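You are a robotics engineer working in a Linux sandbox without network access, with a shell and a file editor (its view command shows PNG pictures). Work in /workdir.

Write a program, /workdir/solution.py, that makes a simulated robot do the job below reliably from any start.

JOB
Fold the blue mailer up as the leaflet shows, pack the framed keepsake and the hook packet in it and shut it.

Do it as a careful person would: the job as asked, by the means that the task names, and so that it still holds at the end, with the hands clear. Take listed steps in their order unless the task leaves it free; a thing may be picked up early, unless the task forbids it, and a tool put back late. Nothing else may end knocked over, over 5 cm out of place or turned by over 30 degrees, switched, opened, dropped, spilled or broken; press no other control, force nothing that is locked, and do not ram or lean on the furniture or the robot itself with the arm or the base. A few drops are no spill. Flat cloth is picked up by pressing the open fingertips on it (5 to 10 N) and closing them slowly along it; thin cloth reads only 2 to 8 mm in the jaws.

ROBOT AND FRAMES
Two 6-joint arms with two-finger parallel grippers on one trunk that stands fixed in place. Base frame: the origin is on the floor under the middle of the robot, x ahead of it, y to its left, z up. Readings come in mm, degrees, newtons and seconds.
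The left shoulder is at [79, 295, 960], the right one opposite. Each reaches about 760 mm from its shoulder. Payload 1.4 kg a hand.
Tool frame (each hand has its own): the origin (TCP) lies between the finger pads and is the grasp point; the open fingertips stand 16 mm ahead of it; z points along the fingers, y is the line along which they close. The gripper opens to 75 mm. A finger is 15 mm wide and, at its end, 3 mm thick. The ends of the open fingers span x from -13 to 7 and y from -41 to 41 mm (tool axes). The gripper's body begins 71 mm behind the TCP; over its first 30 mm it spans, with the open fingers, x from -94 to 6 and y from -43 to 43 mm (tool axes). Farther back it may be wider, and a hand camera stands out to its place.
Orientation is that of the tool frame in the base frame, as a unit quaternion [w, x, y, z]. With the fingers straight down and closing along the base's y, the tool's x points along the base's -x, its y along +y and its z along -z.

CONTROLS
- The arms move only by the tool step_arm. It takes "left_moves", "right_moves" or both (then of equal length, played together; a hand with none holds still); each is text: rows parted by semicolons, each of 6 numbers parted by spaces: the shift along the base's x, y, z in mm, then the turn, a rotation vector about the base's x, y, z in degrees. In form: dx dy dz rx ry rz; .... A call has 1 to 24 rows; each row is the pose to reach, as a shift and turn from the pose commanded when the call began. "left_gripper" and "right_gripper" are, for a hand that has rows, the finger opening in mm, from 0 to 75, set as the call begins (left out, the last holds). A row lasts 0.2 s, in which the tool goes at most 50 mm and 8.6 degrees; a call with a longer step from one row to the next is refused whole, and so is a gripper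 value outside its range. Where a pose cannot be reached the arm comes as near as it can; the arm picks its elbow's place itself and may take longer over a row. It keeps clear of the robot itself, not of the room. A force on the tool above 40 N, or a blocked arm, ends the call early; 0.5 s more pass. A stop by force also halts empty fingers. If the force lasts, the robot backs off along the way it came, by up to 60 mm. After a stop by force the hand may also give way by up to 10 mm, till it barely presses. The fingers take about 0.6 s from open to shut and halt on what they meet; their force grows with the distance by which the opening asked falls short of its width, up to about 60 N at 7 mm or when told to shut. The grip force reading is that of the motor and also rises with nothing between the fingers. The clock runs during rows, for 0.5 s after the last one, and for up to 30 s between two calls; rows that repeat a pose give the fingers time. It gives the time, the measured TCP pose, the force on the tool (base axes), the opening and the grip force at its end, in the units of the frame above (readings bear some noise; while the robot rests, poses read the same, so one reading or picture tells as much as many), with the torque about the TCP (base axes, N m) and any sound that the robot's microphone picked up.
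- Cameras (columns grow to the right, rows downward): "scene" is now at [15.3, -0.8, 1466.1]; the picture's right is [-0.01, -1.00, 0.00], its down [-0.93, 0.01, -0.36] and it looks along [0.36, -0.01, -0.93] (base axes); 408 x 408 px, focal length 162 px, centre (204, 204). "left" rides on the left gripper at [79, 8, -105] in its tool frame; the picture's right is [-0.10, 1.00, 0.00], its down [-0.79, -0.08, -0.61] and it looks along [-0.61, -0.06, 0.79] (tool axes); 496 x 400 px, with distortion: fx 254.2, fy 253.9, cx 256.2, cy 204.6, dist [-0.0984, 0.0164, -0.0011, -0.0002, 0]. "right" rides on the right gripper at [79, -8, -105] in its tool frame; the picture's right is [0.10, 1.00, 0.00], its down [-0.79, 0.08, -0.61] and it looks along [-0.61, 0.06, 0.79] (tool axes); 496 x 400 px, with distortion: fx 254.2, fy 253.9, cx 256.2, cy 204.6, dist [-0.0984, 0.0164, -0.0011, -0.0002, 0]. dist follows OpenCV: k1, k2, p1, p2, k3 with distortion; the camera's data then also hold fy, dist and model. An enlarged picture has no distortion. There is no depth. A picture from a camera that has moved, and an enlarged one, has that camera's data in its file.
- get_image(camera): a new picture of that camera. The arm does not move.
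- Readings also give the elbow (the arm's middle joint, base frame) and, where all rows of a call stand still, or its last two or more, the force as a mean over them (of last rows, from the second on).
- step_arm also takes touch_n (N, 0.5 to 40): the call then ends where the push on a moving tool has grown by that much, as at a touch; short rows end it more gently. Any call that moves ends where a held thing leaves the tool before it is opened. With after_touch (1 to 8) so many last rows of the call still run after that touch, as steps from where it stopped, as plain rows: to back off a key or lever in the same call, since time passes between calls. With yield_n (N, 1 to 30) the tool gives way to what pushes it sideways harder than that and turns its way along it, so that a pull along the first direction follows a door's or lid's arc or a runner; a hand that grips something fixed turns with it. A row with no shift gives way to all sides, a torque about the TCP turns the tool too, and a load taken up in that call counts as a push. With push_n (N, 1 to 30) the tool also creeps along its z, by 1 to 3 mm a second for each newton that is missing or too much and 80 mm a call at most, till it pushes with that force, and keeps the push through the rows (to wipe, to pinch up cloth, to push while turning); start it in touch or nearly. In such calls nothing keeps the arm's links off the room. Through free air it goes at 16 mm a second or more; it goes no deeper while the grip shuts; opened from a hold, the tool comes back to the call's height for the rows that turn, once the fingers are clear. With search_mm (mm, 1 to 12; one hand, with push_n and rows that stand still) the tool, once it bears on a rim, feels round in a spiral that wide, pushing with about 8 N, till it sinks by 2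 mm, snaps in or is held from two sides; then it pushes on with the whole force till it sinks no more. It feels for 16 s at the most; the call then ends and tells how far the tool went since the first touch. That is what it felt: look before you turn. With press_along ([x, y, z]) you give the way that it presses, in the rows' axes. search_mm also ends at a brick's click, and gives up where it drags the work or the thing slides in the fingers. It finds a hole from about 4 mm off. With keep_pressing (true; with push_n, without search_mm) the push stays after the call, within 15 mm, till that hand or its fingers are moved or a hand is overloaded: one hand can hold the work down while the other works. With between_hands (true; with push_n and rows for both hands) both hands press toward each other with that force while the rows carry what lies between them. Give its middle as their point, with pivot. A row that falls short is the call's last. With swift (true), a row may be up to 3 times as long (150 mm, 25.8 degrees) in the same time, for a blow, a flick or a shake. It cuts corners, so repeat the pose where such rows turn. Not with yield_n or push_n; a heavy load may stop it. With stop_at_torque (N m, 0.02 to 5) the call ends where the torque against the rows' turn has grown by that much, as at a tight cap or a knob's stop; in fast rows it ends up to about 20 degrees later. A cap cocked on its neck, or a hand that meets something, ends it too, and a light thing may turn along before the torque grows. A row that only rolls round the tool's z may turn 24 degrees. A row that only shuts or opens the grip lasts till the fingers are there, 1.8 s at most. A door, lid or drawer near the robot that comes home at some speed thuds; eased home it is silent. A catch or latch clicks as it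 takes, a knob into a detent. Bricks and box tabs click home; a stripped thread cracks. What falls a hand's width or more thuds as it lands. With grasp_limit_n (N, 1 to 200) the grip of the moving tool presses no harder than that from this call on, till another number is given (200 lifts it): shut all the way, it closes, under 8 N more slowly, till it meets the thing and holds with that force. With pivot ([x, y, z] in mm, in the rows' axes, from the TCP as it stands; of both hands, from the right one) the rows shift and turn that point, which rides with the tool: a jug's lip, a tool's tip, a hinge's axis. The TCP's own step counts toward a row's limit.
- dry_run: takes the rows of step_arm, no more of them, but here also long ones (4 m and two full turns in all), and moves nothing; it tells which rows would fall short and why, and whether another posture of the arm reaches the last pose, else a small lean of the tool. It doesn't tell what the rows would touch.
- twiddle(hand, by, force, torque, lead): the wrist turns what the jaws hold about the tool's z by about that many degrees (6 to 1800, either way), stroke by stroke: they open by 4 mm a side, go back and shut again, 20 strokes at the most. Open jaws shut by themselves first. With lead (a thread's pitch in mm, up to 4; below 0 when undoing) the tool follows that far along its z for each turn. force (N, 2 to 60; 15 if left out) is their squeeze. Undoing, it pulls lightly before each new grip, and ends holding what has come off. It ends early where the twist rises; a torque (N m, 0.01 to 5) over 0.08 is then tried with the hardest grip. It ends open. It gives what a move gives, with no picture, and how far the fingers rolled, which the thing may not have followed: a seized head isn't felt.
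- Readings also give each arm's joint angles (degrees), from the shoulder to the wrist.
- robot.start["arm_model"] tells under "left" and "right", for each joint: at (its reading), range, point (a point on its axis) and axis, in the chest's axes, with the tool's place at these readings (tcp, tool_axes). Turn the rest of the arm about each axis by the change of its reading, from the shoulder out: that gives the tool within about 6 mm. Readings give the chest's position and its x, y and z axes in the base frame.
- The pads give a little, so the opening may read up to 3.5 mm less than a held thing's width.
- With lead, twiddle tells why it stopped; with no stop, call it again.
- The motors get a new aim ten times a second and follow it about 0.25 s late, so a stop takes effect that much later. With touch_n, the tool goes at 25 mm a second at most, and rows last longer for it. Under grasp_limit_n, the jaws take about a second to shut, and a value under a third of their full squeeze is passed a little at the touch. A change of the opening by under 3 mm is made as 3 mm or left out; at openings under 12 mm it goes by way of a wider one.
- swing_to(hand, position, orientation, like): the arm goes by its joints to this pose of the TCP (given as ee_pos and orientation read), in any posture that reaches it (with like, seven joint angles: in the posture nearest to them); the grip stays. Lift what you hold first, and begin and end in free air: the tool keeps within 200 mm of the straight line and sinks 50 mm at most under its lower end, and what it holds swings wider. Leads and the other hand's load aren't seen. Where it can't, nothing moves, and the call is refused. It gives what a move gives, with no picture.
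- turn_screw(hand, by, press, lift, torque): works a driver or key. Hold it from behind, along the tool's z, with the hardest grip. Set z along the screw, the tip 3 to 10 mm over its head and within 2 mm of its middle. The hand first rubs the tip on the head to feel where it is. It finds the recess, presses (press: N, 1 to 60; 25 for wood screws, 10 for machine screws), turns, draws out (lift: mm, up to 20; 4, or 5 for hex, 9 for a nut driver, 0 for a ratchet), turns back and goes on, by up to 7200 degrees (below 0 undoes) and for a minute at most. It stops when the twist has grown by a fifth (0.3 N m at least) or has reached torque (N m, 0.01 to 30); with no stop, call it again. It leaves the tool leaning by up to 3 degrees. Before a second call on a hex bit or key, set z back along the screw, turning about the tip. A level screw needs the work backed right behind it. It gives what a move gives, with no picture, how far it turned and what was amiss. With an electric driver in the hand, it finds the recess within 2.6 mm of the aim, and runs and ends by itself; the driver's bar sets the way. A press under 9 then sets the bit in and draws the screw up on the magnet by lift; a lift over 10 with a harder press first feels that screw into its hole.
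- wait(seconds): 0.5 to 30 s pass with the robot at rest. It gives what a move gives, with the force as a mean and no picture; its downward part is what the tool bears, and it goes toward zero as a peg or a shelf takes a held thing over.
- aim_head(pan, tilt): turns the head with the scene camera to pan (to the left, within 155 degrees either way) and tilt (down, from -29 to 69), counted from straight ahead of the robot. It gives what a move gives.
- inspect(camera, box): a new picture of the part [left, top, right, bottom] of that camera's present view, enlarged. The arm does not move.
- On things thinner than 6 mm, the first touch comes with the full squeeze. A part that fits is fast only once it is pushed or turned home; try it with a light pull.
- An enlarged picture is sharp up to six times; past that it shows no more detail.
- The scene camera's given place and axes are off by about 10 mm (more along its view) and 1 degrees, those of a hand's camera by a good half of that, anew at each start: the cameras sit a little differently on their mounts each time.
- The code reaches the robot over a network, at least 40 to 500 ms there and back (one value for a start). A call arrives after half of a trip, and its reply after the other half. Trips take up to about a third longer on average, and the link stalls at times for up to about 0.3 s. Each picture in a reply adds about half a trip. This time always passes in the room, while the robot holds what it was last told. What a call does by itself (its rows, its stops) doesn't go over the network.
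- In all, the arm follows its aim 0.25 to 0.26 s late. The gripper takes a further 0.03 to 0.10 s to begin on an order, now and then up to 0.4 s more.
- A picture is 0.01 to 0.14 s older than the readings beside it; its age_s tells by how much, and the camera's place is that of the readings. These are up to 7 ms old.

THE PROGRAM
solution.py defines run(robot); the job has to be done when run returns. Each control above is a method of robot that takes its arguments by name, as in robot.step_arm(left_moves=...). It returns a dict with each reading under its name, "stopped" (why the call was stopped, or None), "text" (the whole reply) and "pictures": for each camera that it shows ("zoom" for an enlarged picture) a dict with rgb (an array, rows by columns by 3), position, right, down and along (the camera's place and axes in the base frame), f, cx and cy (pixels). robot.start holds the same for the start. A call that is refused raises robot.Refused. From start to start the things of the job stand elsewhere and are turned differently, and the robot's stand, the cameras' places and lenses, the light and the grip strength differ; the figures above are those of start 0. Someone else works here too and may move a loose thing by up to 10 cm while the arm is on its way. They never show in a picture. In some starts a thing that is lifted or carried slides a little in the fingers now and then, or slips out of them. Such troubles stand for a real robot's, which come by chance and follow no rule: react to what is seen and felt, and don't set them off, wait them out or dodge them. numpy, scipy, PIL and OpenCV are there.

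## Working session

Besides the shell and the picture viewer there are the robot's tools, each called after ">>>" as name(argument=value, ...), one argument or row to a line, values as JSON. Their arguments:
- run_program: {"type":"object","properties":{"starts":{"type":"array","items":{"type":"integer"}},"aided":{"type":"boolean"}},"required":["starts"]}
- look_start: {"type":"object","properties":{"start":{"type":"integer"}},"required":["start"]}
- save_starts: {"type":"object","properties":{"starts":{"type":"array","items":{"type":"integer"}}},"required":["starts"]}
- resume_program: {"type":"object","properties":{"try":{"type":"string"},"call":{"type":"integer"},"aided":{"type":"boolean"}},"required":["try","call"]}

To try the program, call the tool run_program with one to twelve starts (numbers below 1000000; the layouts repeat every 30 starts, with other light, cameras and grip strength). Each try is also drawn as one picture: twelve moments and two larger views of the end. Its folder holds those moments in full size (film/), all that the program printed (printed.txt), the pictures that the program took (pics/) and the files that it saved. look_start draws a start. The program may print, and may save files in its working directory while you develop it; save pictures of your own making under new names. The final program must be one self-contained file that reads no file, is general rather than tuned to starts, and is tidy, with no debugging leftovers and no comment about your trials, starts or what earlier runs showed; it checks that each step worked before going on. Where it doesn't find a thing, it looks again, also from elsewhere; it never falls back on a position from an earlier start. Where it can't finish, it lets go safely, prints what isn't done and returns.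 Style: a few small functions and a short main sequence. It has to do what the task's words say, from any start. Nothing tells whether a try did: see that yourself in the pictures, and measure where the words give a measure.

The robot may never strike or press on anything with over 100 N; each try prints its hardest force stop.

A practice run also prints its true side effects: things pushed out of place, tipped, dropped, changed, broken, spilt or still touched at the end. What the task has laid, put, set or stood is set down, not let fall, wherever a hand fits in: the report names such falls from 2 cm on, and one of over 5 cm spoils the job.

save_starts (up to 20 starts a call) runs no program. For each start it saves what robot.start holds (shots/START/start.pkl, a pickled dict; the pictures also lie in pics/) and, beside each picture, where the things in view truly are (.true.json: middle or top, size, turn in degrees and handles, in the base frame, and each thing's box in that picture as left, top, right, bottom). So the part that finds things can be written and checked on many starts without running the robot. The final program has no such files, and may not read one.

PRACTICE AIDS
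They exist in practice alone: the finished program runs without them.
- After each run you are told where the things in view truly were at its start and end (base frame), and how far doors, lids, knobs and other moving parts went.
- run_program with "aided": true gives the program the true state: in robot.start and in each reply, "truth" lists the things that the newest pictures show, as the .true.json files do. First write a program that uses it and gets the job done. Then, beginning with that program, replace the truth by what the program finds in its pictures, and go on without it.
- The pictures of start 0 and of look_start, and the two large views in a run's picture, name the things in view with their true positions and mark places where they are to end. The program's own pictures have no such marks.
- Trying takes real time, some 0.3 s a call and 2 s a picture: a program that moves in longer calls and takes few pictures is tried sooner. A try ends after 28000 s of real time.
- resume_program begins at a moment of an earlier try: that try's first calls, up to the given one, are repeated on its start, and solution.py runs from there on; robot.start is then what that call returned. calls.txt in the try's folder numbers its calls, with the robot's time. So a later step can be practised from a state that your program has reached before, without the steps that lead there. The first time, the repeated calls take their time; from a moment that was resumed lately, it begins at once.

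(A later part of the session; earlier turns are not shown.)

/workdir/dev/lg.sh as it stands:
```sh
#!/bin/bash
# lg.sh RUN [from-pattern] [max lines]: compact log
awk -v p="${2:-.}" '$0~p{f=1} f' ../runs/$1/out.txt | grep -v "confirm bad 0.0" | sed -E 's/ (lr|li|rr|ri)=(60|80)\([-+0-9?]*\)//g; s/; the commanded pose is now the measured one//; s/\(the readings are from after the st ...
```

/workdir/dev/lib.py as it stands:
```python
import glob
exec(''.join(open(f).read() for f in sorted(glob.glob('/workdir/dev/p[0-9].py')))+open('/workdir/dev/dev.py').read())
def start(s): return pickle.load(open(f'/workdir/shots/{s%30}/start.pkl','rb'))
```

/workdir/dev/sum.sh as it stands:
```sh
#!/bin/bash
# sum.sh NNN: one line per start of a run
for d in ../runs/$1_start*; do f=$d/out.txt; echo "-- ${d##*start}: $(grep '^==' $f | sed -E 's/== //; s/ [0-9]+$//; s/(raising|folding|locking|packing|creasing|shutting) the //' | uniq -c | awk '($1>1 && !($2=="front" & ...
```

>>> run_program(
  starts=[264,252,248,263,240,241,242,243,245,246,249,251],
  aided=true,
)

```text
start 264: the program ran to its end; ended at 1317 s after 562 calls; force stops 0; side effects: none; picture: runs/063_start264/film.png
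truly, at the start (base frame, mm): blue mailer middle [342.0, 151.0, 741.0], turned -90.0 degrees; framed keepsake middle [283.0, -235.0, 754.0], turned 120.0 degrees; blue mailer inside top [346.0, 151.0, 743.0], turned -90.0 degrees; hook packet middle [377.0, -189.0, 754.0], turned 111.0 degrees; goods board middle [323.0, -215.0, 743.0], turned 116.0 degrees; blue mailer back wall middle [434.0, 152.0, 741.0], turned to -0.0 degrees (shut 90.0, open 0.0); blue mailer front wall middle [250.0, 151.0, 741.0], turned to 0.0 degrees (shut 90.0, open 0.0); blue mailer left outer wall middle [340.0, 285.0, 741.0], turned to 0.0 degrees (shut 90.0, open 0.0); blue mailer right inner wall middle [343.0, -50.0, 741.0], turned to 0.0 degrees (shut 90.0, open 0.0); blue mailer left back ear middle [431.0, 279.0, 741.0], turned to 0.0 degrees (shut 90.0, open 0.0); blue mailer right outer wall middle [343.0, 17.0, 741.0], turned to 0.0 degrees (shut 90.0, open 0.0); blue mailer left wall top middle [340.0, 319.0, 741.0], turned to 0.0 degrees (shut 90.0, open 0.0); blue mailer left front ear middle [250.0, 278.0, 741.0], turned to -0.0 degrees (shut 90.0, open 0.0); blue mailer right wall top middle [343.0, -17.0, 741.0], turned to 0.0 degrees (shut 90.0, open 0.0); blue mailer right back ear middle [433.0, 25.0, 741.0], turned to 0.0 degrees (shut 90.0, open 0.0); blue mailer lid middle [524.0, 153.0, 741.0], turned to 0.0 degrees (shut 90.0, open 0.0)
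truly, at the end (base frame, mm): goods board middle [323.0, -215.0, 743.0], turned 116.0 degrees; blue mailer left wall top middle [418.0, 159.0, 803.0], turned to 81.4 degrees (shut 90.0, open 0.0); blue mailer left outer wall middle [418.0, 163.0, 772.0], turned to 89.6 degrees (shut 90.0, open 0.0); blue mailer left inner wall middle [418.0, 156.0, 773.0], turned to 97.8 degrees (shut 90.0, open 0.0); blue mailer left lid wing middle [418.0, 150.0, 778.0], turned to 93.3 degrees (shut 90.0, open 0.0)
truly, parts that move: blue mailer back wall turns from 90 (shut) to 0 (open) degrees: -0 at the start, -0 to 143.7 on the way, 90.7 at the end; blue mailer front wall turns from 90 (shut) to 0 (open) degrees: 0 at the start, 0 to 146 on the way, 89.4 at the end; blue mailer left outer wall turns from 90 (shut) to 0 (open) degrees: 0 at the start, 0 to 90.4 on the way, 89.6 at the end; blue mailer right inner wall turns from 90 (shut) to 0 (open) degrees: 0 at the start, 0 to 110.3 on the way, 99 at the end; blue mailer left back ear turns from 90 (shut) to 0 (open) degrees: 0 at the start, -6.4 to 142.3 on the way, 89.6 at the end; blue mailer right outer wall turns from 90 (shut) to 0 (open) degrees: 0 at the start, 0 to 90.4 on the way, 89.6 at the end; blue mailer left wall top turns from 90 (shut) to 0 (open) degrees: 0 at the start, 0 to 99.6 on the way, 81.4 at the end; blue mailer left front ear turns from 90 (shut) to 0 (open) degrees: -0 at the start, -26.9 to 147.8 on the way, 89.5 at the end

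start 252: the program ran to its end; ended at 1643 s after 712 calls; force stops 0; side effects: none; picture: runs/063_start252/film.png
truly, at the start (base frame, mm): blue mailer middle [490.0, 264.0, 741.0], turned -101.0 degrees; framed keepsake middle [572.0, -207.0, 754.0], turned -129.0 degrees; blue mailer inside top [494.0, 263.0, 743.0], turned -101.0 degrees; hook packet middle [496.0, -135.0, 754.0], turned -138.0 degrees; blue mailer left front ear middle [424.0, 405.0, 741.0], turned to -0.0 degrees (shut 90.0, open 0.0); blue mailer left inner wall middle [527.0, 461.0, 741.0], turned to 0.0 degrees (shut 90.0, open 0.0); blue mailer left wall top middle [521.0, 429.0, 741.0], turned to 0.0 degrees (shut 90.0, open 0.0); blue mailer left outer wall middle [514.0, 395.0, 741.0], turned to 0.0 degrees (shut 90.0, open 0.0); blue mailer front wall middle [400.0, 280.0, 741.0], turned to 0.0 degrees (shut 90.0, open 0.0); goods board middle [540.0, -176.0, 743.0], turned -133.0 degrees; blue mailer left back ear middle [602.0, 372.0, 741.0], turned to 0.0 degrees (shut 90.0, open 0.0)
truly, at the end (base frame, mm): blue mailer middle [440.0, 86.0, 741.0], turned -89.0 degrees; blue mailer left wall top middle [439.0, 186.0, 803.0], turned to 81.1 degrees (shut 90.0, open 0.0); blue mailer left outer wall middle [439.0, 189.0, 772.0], turned to 89.6 degrees (shut 90.0, open 0.0); blue mailer left inner wall middle [439.0, 182.0, 774.0], turned to 98.1 degrees (shut 90.0, open 0.0); blue mailer left lid wing middle [439.0, 176.0, 778.0], turned to 94.8 degrees (shut 90.0, open 0.0); blue mailer front wall middle [378.0, 85.0, 772.0], turned to 89.4 degrees (shut 90.0, open 0.0); blue mailer tuck flap middle [382.0, 85.0, 771.0], turned to 88.2 degrees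 (shut 90.0, open 0.0); blue mailer lid middle [441.0, 86.0, 800.0], turned to 91.3 degrees (shut 90.0, open 0.0); goods board middle [540.0, -176.0, 743.0], turned -134.0 degrees
truly, parts that move: blue mailer left front ear turns from 90 (shut) to 0 (open) degrees: -0 at the start, -21.3 to 148.3 on the way, 89.5 at the end; blue mailer left inner wall turns from 90 (shut) to 0 (open) degrees: 0 at the start, 0 to 107.8 on the way, 98.1 at the end; blue mailer left wall top turns from 90 (shut) to 0 (open) degrees: 0 at the start, 0 to 99.7 on the way, 81.1 at the end; blue mailer left outer wall turns from 90 (shut) to 0 (open) degrees: 0 at the start, 0 to 90.4 on the way, 89.6 at the end; blue mailer front wall turns from 90 (shut) to 0 (open) degrees: 0 at the start, 0 to 144.1 on the way, 89.4 at the end; blue mailer left back ear turns from 90 (shut) to 0 (open) degrees: 0 at the start, -6.7 to 142.8 on the way, 89.6 at the end; blue mailer right front ear turns from 90 (shut) to 0 (open) degrees: -0 at the start, -21.3 to 140.7 on the way, 89.5 at the end; blue mailer back wall turns from 90 (shut) to 0 (open) degrees: -0 at the start, -1.5 to 143.8 on the way, 90.8 at the end

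start 248: the program ran to its end; ended at 1294 s after 582 calls; force stops 1, the hardest at 40 N; side effects: none; picture: runs/063_start248/film.png
truly, at the start (base frame, mm): blue mailer middle [484.0, 198.0, 741.0], turned -81.0 degrees; framed keepsake middle [496.0, -135.0, 754.0], turned 94.0 degrees; blue mailer inside top [488.0, 199.0, 743.0], turned -81.0 degrees; hook packet middle [601.0, -134.0, 754.0], turned 85.0 degrees; blue mailer left front ear middle [374.0, 309.0, 741.0], turned to -0.0 degrees (shut 90.0, open 0.0); blue mailer left inner wall middle [451.0, 396.0, 741.0], turned to 0.0 degrees (shut 90.0, open 0.0); blue mailer left wall top middle [457.0, 364.0, 741.0], turned to 0.0 degrees (shut 90.0, open 0.0); blue mailer left outer wall middle [462.0, 330.0, 741.0], turned to 0.0 degrees (shut 90.0, open 0.0); blue mailer front wall middle [393.0, 183.0, 741.0], turned to 0.0 degrees (shut 90.0, open 0.0); blue mailer left back ear middle [553.0, 338.0, 741.0], turned to 0.0 degrees (shut 90.0, open 0.0)
truly, at the end (base frame, mm): blue mailer middle [430.0, 92.0, 741.0], turned -90.0 degrees; blue mailer left wall top middle [430.0, 192.0, 803.0], turned to 80.2 degrees (shut 90.0, open 0.0); blue mailer left outer wall middle [430.0, 195.0, 772.0], turned to 89.6 degrees (shut 90.0, open 0.0); blue mailer left inner wall middle [430.0, 188.0, 774.0], turned to 99.1 degrees (shut 90.0, open 0.0); blue mailer left lid wing middle [431.0, 184.0, 778.0], turned to 90.4 degrees (shut 90.0, open 0.0); blue mailer front wall middle [368.0, 92.0, 772.0], turned to 89.4 degrees (shut 90.0, open 0.0); blue mailer tuck flap middle [371.0, 92.0, 771.0], turned to 88.2 degrees (shut 90.0, open 0.0); blue mailer lid middle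 [431.0, 92.0, 800.0], turned to 91.4 degrees (shut 90.0, open 0.0)
truly, parts that move: blue mailer left front ear turns from 90 (shut) to 0 (open) degrees: -0 at the start, -18.7 to 148.4 on the way, 89.5 at the end; blue mailer left inner wall turns from 90 (shut) to 0 (open) degrees: 0 at the start, 0 to 110.8 on the way, 99.1 at the end; blue mailer left wall top turns from 90 (shut) to 0 (open) degrees: 0 at the start, 0 to 99.5 on the way, 80.2 at the end; blue mailer left outer wall turns from 90 (shut) to 0 (open) degrees: 0 at the start, 0 to 90.4 on the way, 89.6 at the end; blue mailer front wall turns from 90 (shut) to 0 (open) degrees: 0 at the start, 0 to 143 on the way, 89.4 at the end; blue mailer left back ear turns from 90 (shut) to 0 (open) degrees: 0 at the start, -6.6 to 145.4 on the way, 89.6 at the end; blue mailer left lid wing turns from 90 (shut) to 0 (open) degrees: 0 at the start, 0 to 154.6 on the way, 90.4 at the end; blue mailer back wall turns from 90 (shut) to 0 (open) degrees: -0 at the start, -1.3 to 143.8 on the way, 90.7 at the end

start 263: the program ran to its end; ended at 1227 s after 515 calls; force stops 0; side effects: none; picture: runs/063_start263/film.png
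truly, at the start (base frame, mm): blue mailer middle [456.0, 99.0, 741.0], turned -90.0 degrees; framed keepsake middle [574.0, -291.0, 754.0], turned -35.0 degrees; blue mailer inside top [460.0, 99.0, 743.0], turned -90.0 degrees; hook packet middle [509.0, -373.0, 754.0], turned -44.0 degrees; blue mailer left inner wall middle [455.0, 300.0, 741.0], turned to 0.0 degrees (shut 90.0, open 0.0); blue mailer left front ear middle [365.0, 226.0, 741.0], turned to 0.0 degrees (shut 90.0, open 0.0); blue mailer left wall top middle [455.0, 267.0, 741.0], turned to 0.0 degrees (shut 90.0, open 0.0); blue mailer left outer wall middle [455.0, 233.0, 741.0], turned to 0.0 degrees (shut 90.0, open 0.0); blue mailer left back ear middle [546.0, 227.0, 741.0], turned to 0.0 degrees (shut 90.0, open 0.0); blue mailer front wall middle [365.0, 98.0, 741.0], turned to 0.0 degrees (shut 90.0, open 0.0); goods board middle [546.0, -326.0, 743.0], turned -39.0 degrees
truly, at the end (base frame, mm): goods board middle [546.0, -326.0, 743.0], turned -39.0 degrees; blue mailer left wall top middle [432.0, 161.0, 803.0], turned to 80.4 degrees (shut 90.0, open 0.0); blue mailer left outer wall middle [432.0, 164.0, 772.0], turned to 89.6 degrees (shut 90.0, open 0.0); blue mailer left inner wall middle [432.0, 157.0, 774.0], turned to 98.8 degrees (shut 90.0, open 0.0); blue mailer left lid wing middle [433.0, 151.0, 778.0], turned to 95.2 degrees (shut 90.0, open 0.0)
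truly, parts that move: blue mailer left inner wall turns from 90 (shut) to 0 (open) degrees: 0 at the start, 0 to 110.4 on the way, 98.8 at the end; blue mailer left front ear turns from 90 (shut) to 0 (open) degrees: 0 at the start, -9.2 to 146.1 on the way, 89.5 at the end; blue mailer left wall top turns from 90 (shut) to 0 (open) degrees: 0 at the start, 0 to 99.7 on the way, 80.4 at the end; blue mailer left outer wall turns from 90 (shut) to 0 (open) degrees: 0 at the start, 0 to 90.4 on the way, 89.6 at the end; blue mailer left back ear turns from 90 (shut) to 0 (open) degrees: 0 at the start, -19 to 142.4 on the way, 89.6 at the end; blue mailer front wall turns from 90 (shut) to 0 (open) degrees: 0 at the start, 0 to 139.2 on the way, 89.4 at the end; blue mailer back wall turns from 90 (shut) to 0 (open) degrees: -0 at the start, -2 to 144.3 on the way, 90.7 at the end; blue mailer left lid wing turns from 90 (shut) to 0 (open) degrees: 0 at the start, 0 to 159.8 on the way, 95.2 at the end

start 240: the program ran to its end; ended at 657 s after 321 calls; force stops 0; side effects: none; picture: runs/063_start240/film.png
truly, at the start (base frame, mm): blue mailer middle [340.0, 251.0, 741.0], turned -85.0 degrees; framed keepsake middle [439.0, -239.0, 754.0], turned 145.0 degrees; blue mailer inside top [344.0, 252.0, 743.0], turned -85.0 degrees; hook packet middle [505.0, -158.0, 754.0], turned 136.0 degrees; blue mailer right outer wall middle [351.0, 118.0, 741.0], turned to 0.0 degrees (shut 90.0, open 0.0); blue mailer right wall top middle [354.0, 84.0, 741.0], turned to 0.0 degrees (shut 90.0, open 0.0); blue mailer front wall middle [249.0, 244.0, 741.0], turned to 0.0 degrees (shut 90.0, open 0.0); blue mailer right front ear middle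 [260.0, 117.0, 741.0], turned to -0.0 degrees (shut 90.0, open 0.0); blue mailer back wall middle [432.0, 259.0, 741.0], turned to -0.0 degrees (shut 90.0, open 0.0); blue mailer right back ear middle [441.0, 131.0, 741.0], turned to 0.0 degrees (shut 90.0, open 0.0); blue mailer right inner wall middle [356.0, 51.0, 741.0], turned to 0.0 degrees (shut 90.0, open 0.0); blue mailer right lid wing middle [532.0, 152.0, 741.0], turned to 0.0 degrees (shut 90.0, open 0.0); blue mailer lid middle [522.0, 266.0, 741.0], turned to -0.0 degrees (shut 90.0, open 0.0); blue mailer left outer wall middle [329.0, 385.0, 741.0], turned to 0.0 degrees (shut 90.0, open 0.0); blue mailer left front ear middle [240.0, 371.0, 741.0], turned to -0.0 degrees (shut 90.0, open 0.0); blue mailer left back ear middle [420.0, 385.0, 741.0], turned to 0.0 degrees (shut 90.0, open 0.0)
truly, at the end (base frame, mm): blue mailer middle [379.0, 166.0, 742.0], turned -90.0 degrees; framed keepsake middle [439.0, -239.0, 754.0], turned 145.0 degrees; blue mailer inside top [383.0, 166.0, 743.0], turned -90.0 degrees; hook packet middle [505.0, -158.0, 754.0], turned 136.0 degrees; blue mailer left inner wall middle [380.0, 367.0, 742.0], turned to -0.0 degrees (shut 90.0, open 0.0); blue mailer left front ear middle [312.0, 294.0, 770.0], turned to -1.1 degrees (shut 90.0, open 0.0); blue mailer left wall top middle [379.0, 334.0, 742.0], turned to 0.2 degrees (shut 90.0, open 0.0); blue mailer left outer wall middle [379.0, 300.0, 742.0], turned to 0.0 degrees (shut 90.0, open 0.0); blue mailer left back ear middle [470.0, 293.0, 742.0], turned to 0.1 degrees (shut 90.0, open 0.0); goods board middle [467.0, -204.0, 743.0], turned 141.0 degrees; blue mailer front wall middle [312.0, 166.0, 771.0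], turned to 80.1 degrees (shut 90.0, open 0.0); blue mailer left lid wing middle [563.0, 280.0, 742.0], turned to 0.0 degrees (shut 90.0, open 0.0)
truly, parts that move: blue mailer right outer wall turns from 90 (shut) to 0 (open) degrees: 0 at the start, 0 to 0.1 on the way, -0 at the end; blue mailer right wall top turns from 90 (shut) to 0 (open) degrees: 0 at the start, 0 to 0.1 on the way, 0.1 at the end; blue mailer front wall turns from 90 (shut) to 0 (open) degrees: 0 at the start, 0 to 141.4 on the way, 80.1 at the end; blue mailer right front ear turns from 90 (shut) to 0 (open) degrees: -0 at the start, -13.5 to -0 on the way, -1.1 at the end; blue mailer back wall turns from 90 (shut) to 0 (open) degrees: -0 at the start, -0 to -0 on the way, -0 at the end; blue mailer right back ear turns from 90 (shut) to 0 (open) degrees: 0 at the start, 0 to 0 on the way, 0 at the end; blue mailer right inner wall turns from 90 (shut) to 0 (open) degrees: 0 at the start, 0 to 0 on the way, -0 at the end; blue mailer right lid wing turns from 90 (shut) to 0 (open) degrees: 0 at the start, 0 to 0 on the way, 0 at the end

start 241: the program ran to its end; ended at 1533 s after 645 calls; force stops 0; side effects: none; picture: runs/063_start241/film.png
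truly, at the start (base frame, mm): blue mailer middle [388.0, 97.0, 741.0], turned -56.0 degrees; framed keepsake middle [455.0, -242.0, 754.0], turned 16.0 degrees; blue mailer inside top [391.0, 99.0, 743.0], turned -56.0 degrees; hook packet middle [477.0, -344.0, 754.0], turned 7.0 degrees; blue mailer front wall middle [311.0, 46.0, 741.0], turned to 0.0 degrees (shut 90.0, open 0.0); blue mailer left front ear middle [242.0, 153.0, 741.0], turned to -0.0 degrees (shut 90.0, open 0.0); blue mailer left outer wall middle [314.0, 209.0, 741.0], turned to 0.0 degrees (shut 90.0, open 0.0); blue mailer left wall top middle [295.0, 237.0, 741.0], turned to 0.0 degrees (shut 90.0, open 0.0); blue mailer back wall middle [465.0, 148.0, 741.0], turned to -0.0 degrees (shut 90.0, open 0.0); blue mailer left inner wall middle [276.0, 265.0, 741.0], turned to 0.0 degrees (shut 90.0, open 0.0); blue mailer left back ear middle [393.0, 253.0, 741.0], turned to 0.0 degrees (shut 90.0, open 0.0); blue mailer right front ear middle [383.0, -59.0, 741.0], turned to -0.0 degrees (shut 90.0, open 0.0); blue mailer right outer wall middle [462.0, -14.0, 741.0], turned to 0.0 degrees (shut 90.0, open 0.0); blue mailer right wall top middle [481.0, -43.0, 741.0], turned to 0.0 degrees (shut 90.0, open 0.0); blue mailer right back ear middle [534.0, 41.0, 741.0], turned to 0.0 degrees (shut 90.0, open 0.0); blue mailer lid middle [540.0, 198.0, 741.0], turned to -0.0 degrees (shut 90.0, open 0.0)
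truly, at the end (base frame, mm): goods board middle [464.0, -286.0, 743.0], turned 12.0 degrees; blue mailer left wall top middle [401.0, 156.0, 803.0], turned to 80.8 degrees (shut 90.0, open 0.0); blue mailer left outer wall middle [401.0, 159.0, 772.0], turned to 89.6 degrees (shut 90.0, open 0.0); blue mailer left inner wall middle [401.0, 152.0, 774.0], turned to 98.5 degrees (shut 90.0, open 0.0); blue mailer left lid wing middle [401.0, 147.0, 778.0], turned to 92.6 degrees (shut 90.0, open 0.0)
truly, parts that move: blue mailer front wall turns from 90 (shut) to 0 (open) degrees: 0 at the start, 0 to 145.6 on the way, 89.4 at the end; blue mailer left front ear turns from 90 (shut) to 0 (open) degrees: -0 at the start, -25.8 to 145.4 on the way, 89.5 at the end; blue mailer left outer wall turns from 90 (shut) to 0 (open) degrees: 0 at the start, 0 to 90.4 on the way, 89.6 at the end; blue mailer left wall top turns from 90 (shut) to 0 (open) degrees: 0 at the start, 0 to 99.4 on the way, 80.8 at the end; blue mailer back wall turns from 90 (shut) to 0 (open) degrees: -0 at the start, -0.2 to 144.1 on the way, 90.7 at the end; blue mailer left inner wall turns from 90 (shut) to 0 (open) degrees: 0 at the start, 0 to 109.2 on the way, 98.5 at the end; blue mailer left back ear turns from 90 (shut) to 0 (open) degrees: 0 at the start, -18.5 to 145.5 on the way, 89.6 at the end; blue mailer right front ear turns from 90 (shut) to 0 (open) degrees: -0 at the start, -25.8 to 146.2 on the way, 89.5 at the end

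start 242: the program ran to its end; ended at 1376 s after 602 calls; force stops 0; side effects: none; picture: runs/063_start242/film.png
truly, at the start (base frame, mm): blue mailer middle [448.0, 174.0, 741.0], turned -86.0 degrees; framed keepsake middle [645.0, -199.0, 754.0], turned -60.0 degrees; blue mailer inside top [452.0, 174.0, 743.0], turned -86.0 degrees; hook packet middle [550.0, -244.0, 754.0], turned -69.0 degrees; blue mailer front wall middle [357.0, 168.0, 741.0], turned to 0.0 degrees (shut 90.0, open 0.0); blue mailer left front ear middle [350.0, 295.0, 741.0], turned to -0.0 degrees (shut 90.0, open 0.0); blue mailer right front ear middle [366.0, 41.0, 741.0], turned to -0.0 degrees (shut 90.0, open 0.0); blue mailer left outer wall middle [440.0, 308.0, 741.0], turned to 0.0 degrees (shut 90.0, open 0.0); blue mailer right outer wall middle [457.0, 40.0, 741.0], turned to 0.0 degrees (shut 90.0, open 0.0); blue mailer left wall top middle [438.0, 341.0, 741.0], turned to 0.0 degrees (shut 90.0, open 0.0); blue mailer back wall middle [540.0, 180.0, 741.0], turned to -0.0 degrees (shut 90.0, open 0.0); blue mailer right wall top middle [459.0, 6.0, 741.0], turned to 0.0 degrees (shut 90.0, open 0.0); blue mailer left inner wall middle [435.0, 375.0, 741.0], turned to 0.0 degrees (shut 90.0, open 0.0); blue mailer left back ear middle [531.0, 307.0, 741.0], turned to 0.0 degrees (shut 90.0, open 0.0); blue mailer right inner wall middle [461.0, -27.0, 741.0], turned to 0.0 degrees (shut 90.0, open 0.0); blue mailer right back ear middle [547.0, 53.0, 741.0], turned to 0.0 degrees (shut 90.0, open 0.0)
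truly, at the end (base frame, mm): blue mailer left wall top middle [390.0, 169.0, 803.0], turned to 81.1 degrees (shut 90.0, open 0.0); blue mailer left outer wall middle [390.0, 172.0, 772.0], turned to 89.6 degrees (shut 90.0, open 0.0); blue mailer left inner wall middle [390.0, 165.0, 774.0], turned to 98.2 degrees (shut 90.0, open 0.0); blue mailer left lid wing middle [391.0, 158.0, 778.0], turned to 95.9 degrees (shut 90.0, open 0.0)
truly, parts that move: blue mailer front wall turns from 90 (shut) to 0 (open) degrees: 0 at the start, 0 to 149.1 on the way, 89.4 at the end; blue mailer left front ear turns from 90 (shut) to 0 (open) degrees: -0 at the start, -36.6 to 148.1 on the way, 89.5 at the end; blue mailer right front ear turns from 90 (shut) to 0 (open) degrees: -0 at the start, -36.6 to 144.6 on the way, 89.5 at the end; blue mailer left outer wall turns from 90 (shut) to 0 (open) degrees: 0 at the start, 0 to 90.4 on the way, 89.6 at the end; blue mailer right outer wall turns from 90 (shut) to 0 (open) degrees: 0 at the start, 0 to 90.4 on the way, 89.6 at the end; blue mailer left wall top turns from 90 (shut) to 0 (open) degrees: 0 at the start, 0 to 99.4 on the way, 81.1 at the end; blue mailer back wall turns from 90 (shut) to 0 (open) degrees: -0 at the start, -0.1 to 144.2 on the way, 90.7 at the end; blue mailer right wall top turns from 90 (shut) to 0 (open) degrees: 0 at the start, 0 to 99 on the way, 81.4 at the end

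start 243: the program ran to its end; ended at 1476 s after 607 calls; force stops 2, the hardest at 40 N; side effects: none; picture: runs/063_start243/film.png
truly, at the start (base frame, mm): blue mailer middle [344.0, 115.0, 741.0], turned -63.0 degrees; framed keepsake middle [397.0, -208.0, 754.0], turned 77.0 degrees; blue mailer inside top [348.0, 117.0, 743.0], turned -63.0 degrees; hook packet middle [497.0, -240.0, 754.0], turned 68.0 degrees; blue mailer front wall middle [263.0, 73.0, 741.0], turned to 0.0 degrees (shut 90.0, open 0.0); blue mailer left front ear middle [206.0, 187.0, 741.0], turned to -0.0 degrees (shut 90.0, open 0.0); blue mailer left outer wall middle [283.0, 235.0, 741.0], turned to 0.0 degrees (shut 90.0, open 0.0); blue mailer right front ear middle [322.0, -39.0, 741.0], turned to -0.0 degrees (shut 90.0, open 0.0); blue mailer left wall top middle [268.0, 265.0, 741.0], turned to 0.0 degrees (shut 90.0, open 0.0); blue mailer back wall middle [426.0, 157.0, 741.0], turned to -0.0 degrees (shut 90.0, open 0.0); blue mailer right outer wall middle [406.0, -4.0, 741.0], turned to 0.0 degrees (shut 90.0, open 0.0); blue mailer left inner wall middle [253.0, 294.0, 741.0], turned to 0.0 degrees (shut 90.0, open 0.0); blue mailer left back ear middle [367.0, 270.0, 741.0], turned to 0.0 degrees (shut 90.0, open 0.0); blue mailer right wall top middle [421.0, -34.0, 741.0], turned to 0.0 degrees (shut 90.0, open 0.0); blue mailer right back ear middle [483.0, 43.0, 741.0], turned to 0.0 degrees (shut 90.0, open 0.0); blue mailer right inner wall middle [436.0, -64.0, 741.0], turned to 0.0 degrees (shut 90.0, open 0.0)
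truly, at the end (base frame, mm): blue mailer left wall top middle [382.0, 172.0, 803.0], turned to 80.5 degrees (shut 90.0, open 0.0); goods board middle [440.0, -222.0, 743.0], turned 73.0 degrees; blue mailer left outer wall middle [382.0, 175.0, 772.0], turned to 89.6 degrees (shut 90.0, open 0.0); blue mailer left inner wall middle [382.0, 168.0, 774.0], turned to 98.7 degrees (shut 90.0, open 0.0); blue mailer left lid wing middle [383.0, 162.0, 778.0], turned to 93.0 degrees (shut 90.0, open 0.0)
truly, parts that move: blue mailer front wall turns from 90 (shut) to 0 (open) degrees: 0 at the start, 0 to 146.8 on the way, 89.3 at the end; blue mailer left front ear turns from 90 (shut) to 0 (open) degrees: -0 at the start, -27.9 to 145.7 on the way, 89.5 at the end; blue mailer left outer wall turns from 90 (shut) to 0 (open) degrees: 0 at the start, 0 to 90.4 on the way, 89.6 at the end; blue mailer right front ear turns from 90 (shut) to 0 (open) degrees: -0 at the start, -27.9 to 142.8 on the way, 89.5 at the end; blue mailer left wall top turns from 90 (shut) to 0 (open) degrees: 0 at the start, 0 to 99.4 on the way, 80.5 at the end; blue mailer back wall turns from 90 (shut) to 0 (open) degrees: -0 at the start, -0 to 144 on the way, 90.7 at the end; blue mailer right outer wall turns from 90 (shut) to 0 (open) degrees: 0 at the start, 0 to 90.4 on the way, 89.6 at the end; blue mailer left inner wall turns from 90 (shut) to 0 (open) degrees: 0 at the start, 0 to 108.1 on the way, 98.7 at the end

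start 245: the program ran to its end; ended at 1533 s after 625 calls; force stops 1, the hardest at 46 N; side effects: none; picture: runs/063_start245/film.png
truly, at the start (base frame, mm): blue mailer middle [458.0, 234.0, 741.0], turned -93.0 degrees; framed keepsake middle [639.0, -153.0, 754.0], turned -101.0 degrees; blue mailer inside top [462.0, 234.0, 743.0], turned -93.0 degrees; hook packet middle [537.0, -126.0, 754.0], turned -110.0 degrees; blue mailer front wall middle [367.0, 239.0, 741.0], turned to 0.0 degrees (shut 90.0, open 0.0); blue mailer right front ear middle [361.0, 112.0, 741.0], turned to -0.0 degrees (shut 90.0, open 0.0); blue mailer left front ear middle [375.0, 366.0, 741.0], turned to -0.0 degrees (shut 90.0, open 0.0); blue mailer right outer wall middle [451.0, 100.0, 741.0], turned to 0.0 degrees (shut 90.0, open 0.0); blue mailer left outer wall middle [466.0, 368.0, 741.0], turned to 0.0 degrees (shut 90.0, open 0.0); blue mailer right wall top middle [449.0, 66.0, 741.0], turned to 0.0 degrees (shut 90.0, open 0.0); blue mailer left wall top middle [468.0, 402.0, 741.0], turned to 0.0 degrees (shut 90.0, open 0.0); blue mailer back wall middle [551.0, 229.0, 741.0], turned to -0.0 degrees (shut 90.0, open 0.0); blue mailer right inner wall middle [447.0, 33.0, 741.0], turned to 0.0 degrees (shut 90.0, open 0.0); blue mailer left inner wall middle [470.0, 435.0, 741.0], turned to 0.0 degrees (shut 90.0, open 0.0); blue mailer right back ear middle [542.0, 102.0, 741.0], turned to 0.0 degrees (shut 90.0, open 0.0); blue mailer left back ear middle [556.0, 356.0, 741.0], turned to 0.0 degrees (shut 90.0, open 0.0)
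truly, at the end (base frame, mm): blue mailer left wall top middle [405.0, 162.0, 803.0], turned to 80.5 degrees (shut 90.0, open 0.0); blue mailer left outer wall middle [405.0, 165.0, 772.0], turned to 89.6 degrees (shut 90.0, open 0.0); blue mailer left inner wall middle [405.0, 158.0, 774.0], turned to 98.8 degrees (shut 90.0, open 0.0); blue mailer left lid wing middle [405.0, 153.0, 778.0], turned to 93.0 degrees (shut 90.0, open 0.0)
truly, parts that move: blue mailer front wall turns from 90 (shut) to 0 (open) degrees: 0 at the start, 0 to 146.7 on the way, 89.4 at the end; blue mailer right front ear turns from 90 (shut) to 0 (open) degrees: -0 at the start, -27.9 to 142.2 on the way, 89.5 at the end; blue mailer left front ear turns from 90 (shut) to 0 (open) degrees: -0 at the start, -27.9 to 145.6 on the way, 89.5 at the end; blue mailer right outer wall turns from 90 (shut) to 0 (open) degrees: 0 at the start, 0 to 90.4 on the way, 89.6 at the end; blue mailer left outer wall turns from 90 (shut) to 0 (open) degrees: 0 at the start, 0 to 90.4 on the way, 89.6 at the end; blue mailer right wall top turns from 90 (shut) to 0 (open) degrees: 0 at the start, 0 to 98.6 on the way, 81.5 at the end; blue mailer left wall top turns from 90 (shut) to 0 (open) degrees: 0 at the start, 0 to 99.7 on the way, 80.5 at the end; blue mailer back wall turns from 90 (shut) to 0 (open) degrees: -0 at the start, -0 to 143.7 on the way, 90.7 at the end

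start 246: the program ran to its end; ended at 1331 s after 544 calls; force stops 0; side effects: none; picture: runs/063_start246/film.png
truly, at the start (base frame, mm): blue mailer middle [372.0, 51.0, 741.0], turned -91.0 degrees; framed keepsake middle [372.0, -333.0, 754.0], turned 138.0 degrees; blue mailer inside top [376.0, 51.0, 743.0], turned -91.0 degrees; hook packet middle [447.0, -260.0, 754.0], turned 129.0 degrees; blue mailer front wall middle [280.0, 52.0, 741.0], turned to 0.0 degrees (shut 90.0, open 0.0); goods board middle [404.0, -302.0, 743.0], turned 134.0 degrees; blue mailer right inner wall middle [369.0, -150.0, 741.0], turned to 0.0 degrees (shut 90.0, open 0.0); blue mailer right front ear middle [280.0, -75.0, 741.0], turned to -0.0 degrees (shut 90.0, open 0.0); blue mailer right wall top middle [370.0, -117.0, 741.0], turned to 0.0 degrees (shut 90.0, open 0.0); blue mailer left front ear middle [283.0, 179.0, 741.0], turned to -0.0 degrees (shut 90.0, open 0.0); blue mailer right outer wall middle [370.0, -83.0, 741.0], turned to 0.0 degrees (shut 90.0, open 0.0); blue mailer left outer wall middle [373.0, 185.0, 741.0], turned to 0.0 degrees (shut 90.0, open 0.0); blue mailer back wall middle [464.0, 50.0, 741.0], turned to -0.0 degrees (shut 90.0, open 0.0); blue mailer right back ear middle [461.0, -78.0, 741.0], turned to 0.0 degrees (shut 90.0, open 0.0); blue mailer left wall top middle [374.0, 219.0, 741.0], turned to 0.0 degrees (shut 90.0, open 0.0); blue mailer left back ear middle [464.0, 177.0, 741.0], turned to 0.0 degrees (shut 90.0, open 0.0)
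truly, at the end (base frame, mm): goods board middle [404.0, -302.0, 743.0], turned 134.0 degrees; blue mailer left wall top middle [396.0, 160.0, 803.0], turned to 80.5 degrees (shut 90.0, open 0.0); blue mailer left outer wall middle [396.0, 163.0, 772.0], turned to 89.6 degrees (shut 90.0, open 0.0); blue mailer left inner wall middle [396.0, 156.0, 774.0], turned to 98.8 degrees (shut 90.0, open 0.0); blue mailer left lid wing middle [397.0, 151.0, 778.0], turned to 93.3 degrees (shut 90.0, open 0.0)
truly, parts that move: blue mailer front wall turns from 90 (shut) to 0 (open) degrees: 0 at the start, 0 to 143.6 on the way, 89.4 at the end; blue mailer right inner wall turns from 90 (shut) to 0 (open) degrees: 0 at the start, 0 to 110.1 on the way, 98.9 at the end; blue mailer right front ear turns from 90 (shut) to 0 (open) degrees: -0 at the start, -20.1 to 143.9 on the way, 89.5 at the end; blue mailer right wall top turns from 90 (shut) to 0 (open) degrees: 0 at the start, 0 to 98.5 on the way, 80.3 at the end; blue mailer left front ear turns from 90 (shut) to 0 (open) degrees: -0 at the start, -20.1 to 144.1 on the way, 89.5 at the end; blue mailer right outer wall turns from 90 (shut) to 0 (open) degrees: 0 at the start, 0 to 90.4 on the way, 89.6 at the end; blue mailer left outer wall turns from 90 (shut) to 0 (open) degrees: 0 at the start, 0 to 90.4 on the way, 89.6 at the end; blue mailer back wall turns from 90 (shut) to 0 (open) degrees: -0 at the start, -0.8 to 144.1 on the way, 90.7 at the end

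start 249: the program ran to its end; ended at 1522 s after 614 calls; force stops 0; side effects: none; picture: runs/063_start249/film.png
truly, at the start (base frame, mm): blue mailer middle [445.0, 162.0, 741.0], turned -114.0 degrees; framed keepsake middle [543.0, -333.0, 754.0], turned -158.0 degrees; blue mailer inside top [448.0, 161.0, 743.0], turned -114.0 degrees; hook packet middle [511.0, -233.0, 754.0], turned -167.0 degrees; blue mailer right front ear middle [310.0, 83.0, 741.0], turned to -0.0 degrees (shut 90.0, open 0.0); blue mailer front wall middle [361.0, 200.0, 741.0], turned to 0.0 degrees (shut 90.0, open 0.0); blue mailer right outer wall middle [390.0, 40.0, 741.0], turned to 0.0 degrees (shut 90.0, open 0.0); blue mailer right wall top middle [376.0, 9.0, 741.0], turned to 0.0 degrees (shut 90.0, open 0.0); blue mailer right inner wall middle [363.0, -22.0, 741.0], turned to 0.0 degrees (shut 90.0, open 0.0); blue mailer right back ear middle [476.0, 9.0, 741.0], turned to 0.0 degrees (shut 90.0, open 0.0); blue mailer left front ear middle [414.0, 315.0, 741.0], turned to -0.0 degrees (shut 90.0, open 0.0); blue mailer back wall middle [529.0, 125.0, 741.0], turned to -0.0 degrees (shut 90.0, open 0.0); blue mailer left outer wall middle [499.0, 285.0, 741.0], turned to 0.0 degrees (shut 90.0, open 0.0); blue mailer left wall top middle [513.0, 315.0, 741.0], turned to 0.0 degrees (shut 90.0, open 0.0); blue mailer right lid wing middle [566.0, -17.0, 741.0], turned to 0.0 degrees (shut 90.0, open 0.0); blue mailer left back ear middle [579.0, 242.0, 741.0], turned to 0.0 degrees (shut 90.0, open 0.0)
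truly, at the end (base frame, mm): blue mailer left wall top middle [402.0, 160.0, 803.0], turned to 80.5 degrees (shut 90.0, open 0.0); goods board middle [529.0, -290.0, 743.0], turned -162.0 degrees; blue mailer left outer wall middle [402.0, 163.0, 772.0], turned to 89.6 degrees (shut 90.0, open 0.0); blue mailer left inner wall middle [402.0, 156.0, 774.0], turned to 98.7 degrees (shut 90.0, open 0.0); blue mailer left lid wing middle [402.0, 150.0, 778.0], turned to 93.2 degrees (shut 90.0, open 0.0)
truly, parts that move: blue mailer right front ear turns from 90 (shut) to 0 (open) degrees: -0 at the start, -24.9 to 139.4 on the way, 89.5 at the end; blue mailer front wall turns from 90 (shut) to 0 (open) degrees: 0 at the start, 0 to 145.3 on the way, 89.4 at the end; blue mailer right outer wall turns from 90 (shut) to 0 (open) degrees: 0 at the start, 0 to 90.4 on the way, 89.6 at the end; blue mailer right wall top turns from 90 (shut) to 0 (open) degrees: 0 at the start, 0 to 98.4 on the way, 82.1 at the end; blue mailer right inner wall turns from 90 (shut) to 0 (open) degrees: 0 at the start, 0 to 110.4 on the way, 97.2 at the end; blue mailer right back ear turns from 90 (shut) to 0 (open) degrees: 0 at the start, -17.3 to 150.1 on the way, 89.6 at the end; blue mailer left front ear turns from 90 (shut) to 0 (open) degrees: -0 at the start, -24.9 to 147.1 on the way, 89.5 at the end; blue mailer back wall turns from 90 (shut) to 0 (open) degrees: -0 at the start, -0.3 to 144.3 on the way, 90.7 at the end

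start 251: the program ran to its end; ended at 1423 s after 637 calls; force stops 1, the hardest at 40 N; side effects: none; picture: runs/063_start251/film.png
truly, at the start (base frame, mm): blue mailer middle [321.0, 7.0, 741.0], turned -100.0 degrees; framed keepsake middle [424.0, -310.0, 754.0], turned -73.0 degrees; blue mailer inside top [324.0, 6.0, 743.0], turned -100.0 degrees; hook packet middle [322.0, -334.0, 754.0], turned -82.0 degrees; blue mailer front wall middle [230.0, 23.0, 741.0], turned to 0.0 degrees (shut 90.0, open 0.0); goods board middle [381.0, -320.0, 743.0], turned -77.0 degrees; blue mailer right front ear middle [209.0, -103.0, 741.0], turned to -0.0 degrees (shut 90.0, open 0.0); blue mailer right outer wall middle [298.0, -125.0, 741.0], turned to 0.0 degrees (shut 90.0, open 0.0); blue mailer left front ear middle [253.0, 148.0, 741.0], turned to -0.0 degrees (shut 90.0, open 0.0); blue mailer back wall middle [411.0, -9.0, 741.0], turned to -0.0 degrees (shut 90.0, open 0.0); blue mailer left outer wall middle [344.0, 139.0, 741.0], turned to 0.0 degrees (shut 90.0, open 0.0); blue mailer right wall top middle [292.0, -158.0, 741.0], turned to 0.0 degrees (shut 90.0, open 0.0); blue mailer right inner wall middle [286.0, -191.0, 741.0], turned to 0.0 degrees (shut 90.0, open 0.0); blue mailer left wall top middle [349.0, 173.0, 741.0], turned to 0.0 degrees (shut 90.0, open 0.0); blue mailer right back ear middle [388.0, -134.0, 741.0], turned to 0.0 degrees (shut 90.0, open 0.0); blue mailer left back ear middle [432.0, 117.0, 741.0], turned to 0.0 degrees (shut 90.0, open 0.0)
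truly, at the end (base frame, mm): goods board middle [381.0, -320.0, 743.0], turned -77.0 degrees; blue mailer left wall top middle [388.0, 170.0, 803.0], turned to 80.7 degrees (shut 90.0, open 0.0); blue mailer left outer wall middle [388.0, 173.0, 772.0], turned to 89.6 degrees (shut 90.0, open 0.0); blue mailer left inner wall middle [388.0, 166.0, 774.0], turned to 98.5 degrees (shut 90.0, open 0.0); blue mailer left lid wing middle [389.0, 160.0, 778.0], turned to 94.5 degrees (shut 90.0, open 0.0)
truly, parts that move: blue mailer front wall turns from 90 (shut) to 0 (open) degrees: 0 at the start, 0 to 146.7 on the way, 89.4 at the end; blue mailer right front ear turns from 90 (shut) to 0 (open) degrees: -0 at the start, -27.9 to 143.3 on the way, 89.5 at the end; blue mailer right outer wall turns from 90 (shut) to 0 (open) degrees: 0 at the start, 0 to 90.4 on the way, 89.6 at the end; blue mailer left front ear turns from 90 (shut) to 0 (open) degrees: -0 at the start, -27.9 to 146.8 on the way, 89.5 at the end; blue mailer back wall turns from 90 (shut) to 0 (open) degrees: -0 at the start, -0 to 144.3 on the way, 90.7 at the end; blue mailer left outer wall turns from 90 (shut) to 0 (open) degrees: 0 at the start, 0 to 90.4 on the way, 89.6 at the end; blue mailer right wall top turns from 90 (shut) to 0 (open) degrees: 0 at the start, 0 to 98.6 on the way, 80.3 at the end; blue mailer right inner wall turns from 90 (shut) to 0 (open) degrees: 0 at the start, 0 to 110.9 on the way, 98.9 at the end
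```

```bash
cd /workdir/dev; ./sum.sh 063; python3 tools/pr.py '063*' | sed -E 's/ +/ /g; s/\[ /[/g; s/e\[.*\] //'
```

```text
-- 240:  7 front wall;  The job is not done; it failed at: raising the front wall; 
-- 241:  3 front wall; 2 back wall; 2 right ears in;  right hand did not get hold of the card;  L=93
-- 242:    L=92
-- 243:  4 front wall;    L=90
-- 245:    L=92
-- 246:  3 front wall;    L=93
-- 248:    L=90
-- 249:    L=92
-- 251:  4 front wall;    L=92
-- 252:  2 right wall; 2 left wing in;    L=92
-- 263:    L=92
-- 264:    L=92
240 148 y155 66/0 57/35 56/46 -> 22
241 93 y 96 66/0 55/17 0/12 -> 13
241 110 y 98 64/12 56/54 49/68 -> 37
242 147 y 98 71/0 65/38 57/47 -> 23
243 97 y143 65/0 56/14! 55/14 -> 14
243 119 y143 64/14! 64/15 63/15 -> 15
243 141 y142 62/15 55/53 54/65 -> 34
245 146 y171 71/1 64/42 57/51 -> 26
246 88 y100 65/0 39/12 -> 12
246 104 y101 64/12 56/49 55/61 -> 32
248 83 y216 70/0 63/35 57/43 -> 21
249 149 y103 68/0 57/39 57/50 -> 25
251 151 y 79 65/0 35/10 -> 10
251 168 y 80 62/10! 63/11 63/11 -> 12
251 188 y 80 63/11 56/46 55/59 -> 31
252 148 y198 71/1 63/42 57/49 -> 25
263 84 y 93 66/0 57/33 56/45 -> 22
264 84 y175 66/0 56/38 56/49 -> 24
```

```bash
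cd /workdir/dev; ./lg.sh 063_start240 "front wall" 40 230 | awk '!(/ look /) || !seen[$1]++'; grep -h STOP ../runs/063_start{248,245,243}/out.txt | cut -c1-120
```

```text
== raising the front wall 141
#158 look bad 0.000 at [383 156 -1] moved [-0.8 -0.1 0.1] err [0.2 -0. 0.1] | F=21(-1)
== raising the front wall 158
#181 held | F=137 lfe=-6 rfe=-6 | l [-15. 41. 25.1] e[-11.4 0.5 -2.8] F[-9 -3 7] o40 p[2 0 -7] | r [21.6 -67.6 -9.3] e[-13. -8.8 -14.2] F[0 0 29] o30 p[0 0 -25]
#188 look bad 0.000 at [384 156 -2] moved [0.6 0. -0.4] err [1. 0.1 0.7] | F=79(-1)
== raising the front wall 188
#208 held | lfe=-3 rfe=-3 | l [-16.1 40.9 26.3] e[-12.6 0.3 -1.5] F[-6 0 7] o40 p[2 0 -4] | r [25.9 -65.7 -3.6] e[-8.8 -7. -8.5] F[0 1 23] o30 p[0 0 -25]
#215 look bad 0.000 at [384 155 -2] moved [-0.1 -0.2 -0.1] err [1.9 -0.1 0.6] | F=79(-1)
== raising the front wall 215
#233 held | lfe=-6 rfe=-6 | l [-14.2 40.9 27.1] e[-10.6 0.4 -0.7] F[-3 0 11] o40 p[2 0 -5] | r [24.4 -66.9 -8.3] e[-10.2 -8.1 -13.1] F[2 2 28] o30 p[0 0 -25]
#240 look bad 0.000 at [384 155 -2] moved [0. 0. -0.] err [0.9 -0.1 0.6] | F=79(-1)
== raising the front wall 240
#260 held | | l [-13.7 40.5 27.3] e[-10.1 -0.1 -0.5] F[-7 0 10] o41 p[2 0 -6] | r [23.9 -65.2 -3.3] e[-10.7 -6.5 -8.2] F[1 -1 22] o30 p[0 0 -25]
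#267 look bad 0.000 at [384 155 -2] moved [-0.2 -0.3 -0.2] err [1.7 0.7 0.4] | F=79(-1)
== raising the front wall 267
#287 held | d(-2 -1 0) | l [-14.4 40.8 27.5] e[-10.8 0.3 -0.3] F[-3 1 10] o40 p[2 0 -5] | r [21.9 -67.1 -9.6] e[-12.7 -8.4 -14.4] F[0 -2 29] o30 p[0 0 -25]
#294 look bad 0.000 at [384 155 -2] moved [-0.2 -0.1 -0.1] err [1.5 0.6 0.3] | F=79(-1)
== raising the front wall 294
#312 held | d(-2 -1 0) lfe=-3 rfe=-3 | l [-15.6 41.2 26.6] e[-12. 0.7 -1.2] F[-8 -2 7] o40 p[2 0 -5] | r [26.1 -65.4 -3.3] e[-8.5 -6.7 -8.2] F[0 0 23] o30 p[0 0 -25]
#319 look bad 0.000 at [383 155 -2] moved [-0.1 -0.2 -0.1] err [1.5 0.4 0.2] | F=79(-1)
The job is not done; it failed at: raising the front wall
real 709 s
   STOP 303 stopped in row 1 (right hand): the force on the tool passed its limit at 40 N (the readings are from after t
   STOP 549 stopped in row 2 (left hand): the held thing left the tool; the commanded pose is now the measured one
   STOP 554 stopped in row 2 (left hand): the held thing left the tool; the commanded pose is now the measured one
   STOP 338 stopped in row 3 (right hand): the held thing left the tool; the commanded pose is now the measured one
   STOP 349 stopped in row 4 (right hand): the force on the tool passed its limit at 46 N (the readings are from after t
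   STOP 596 stopped in row 3 (left hand): the held thing left the tool; the commanded pose is now the measured one
   STOP 98 stopped in row 7 (left hand): the force on the tool passed its limit at 40 N (the readings are from after the
   STOP 119 stopped in row 5 (left hand): the force on the tool passed its limit at 40 N (the readings are from after th
   STOP 574 stopped in row 2 (left hand): the held thing left the tool; the commanded pose is now the measured one
   STOP 579 stopped in row 2 (left hand): the held thing left the tool; the commanded pose is now the measured one
```

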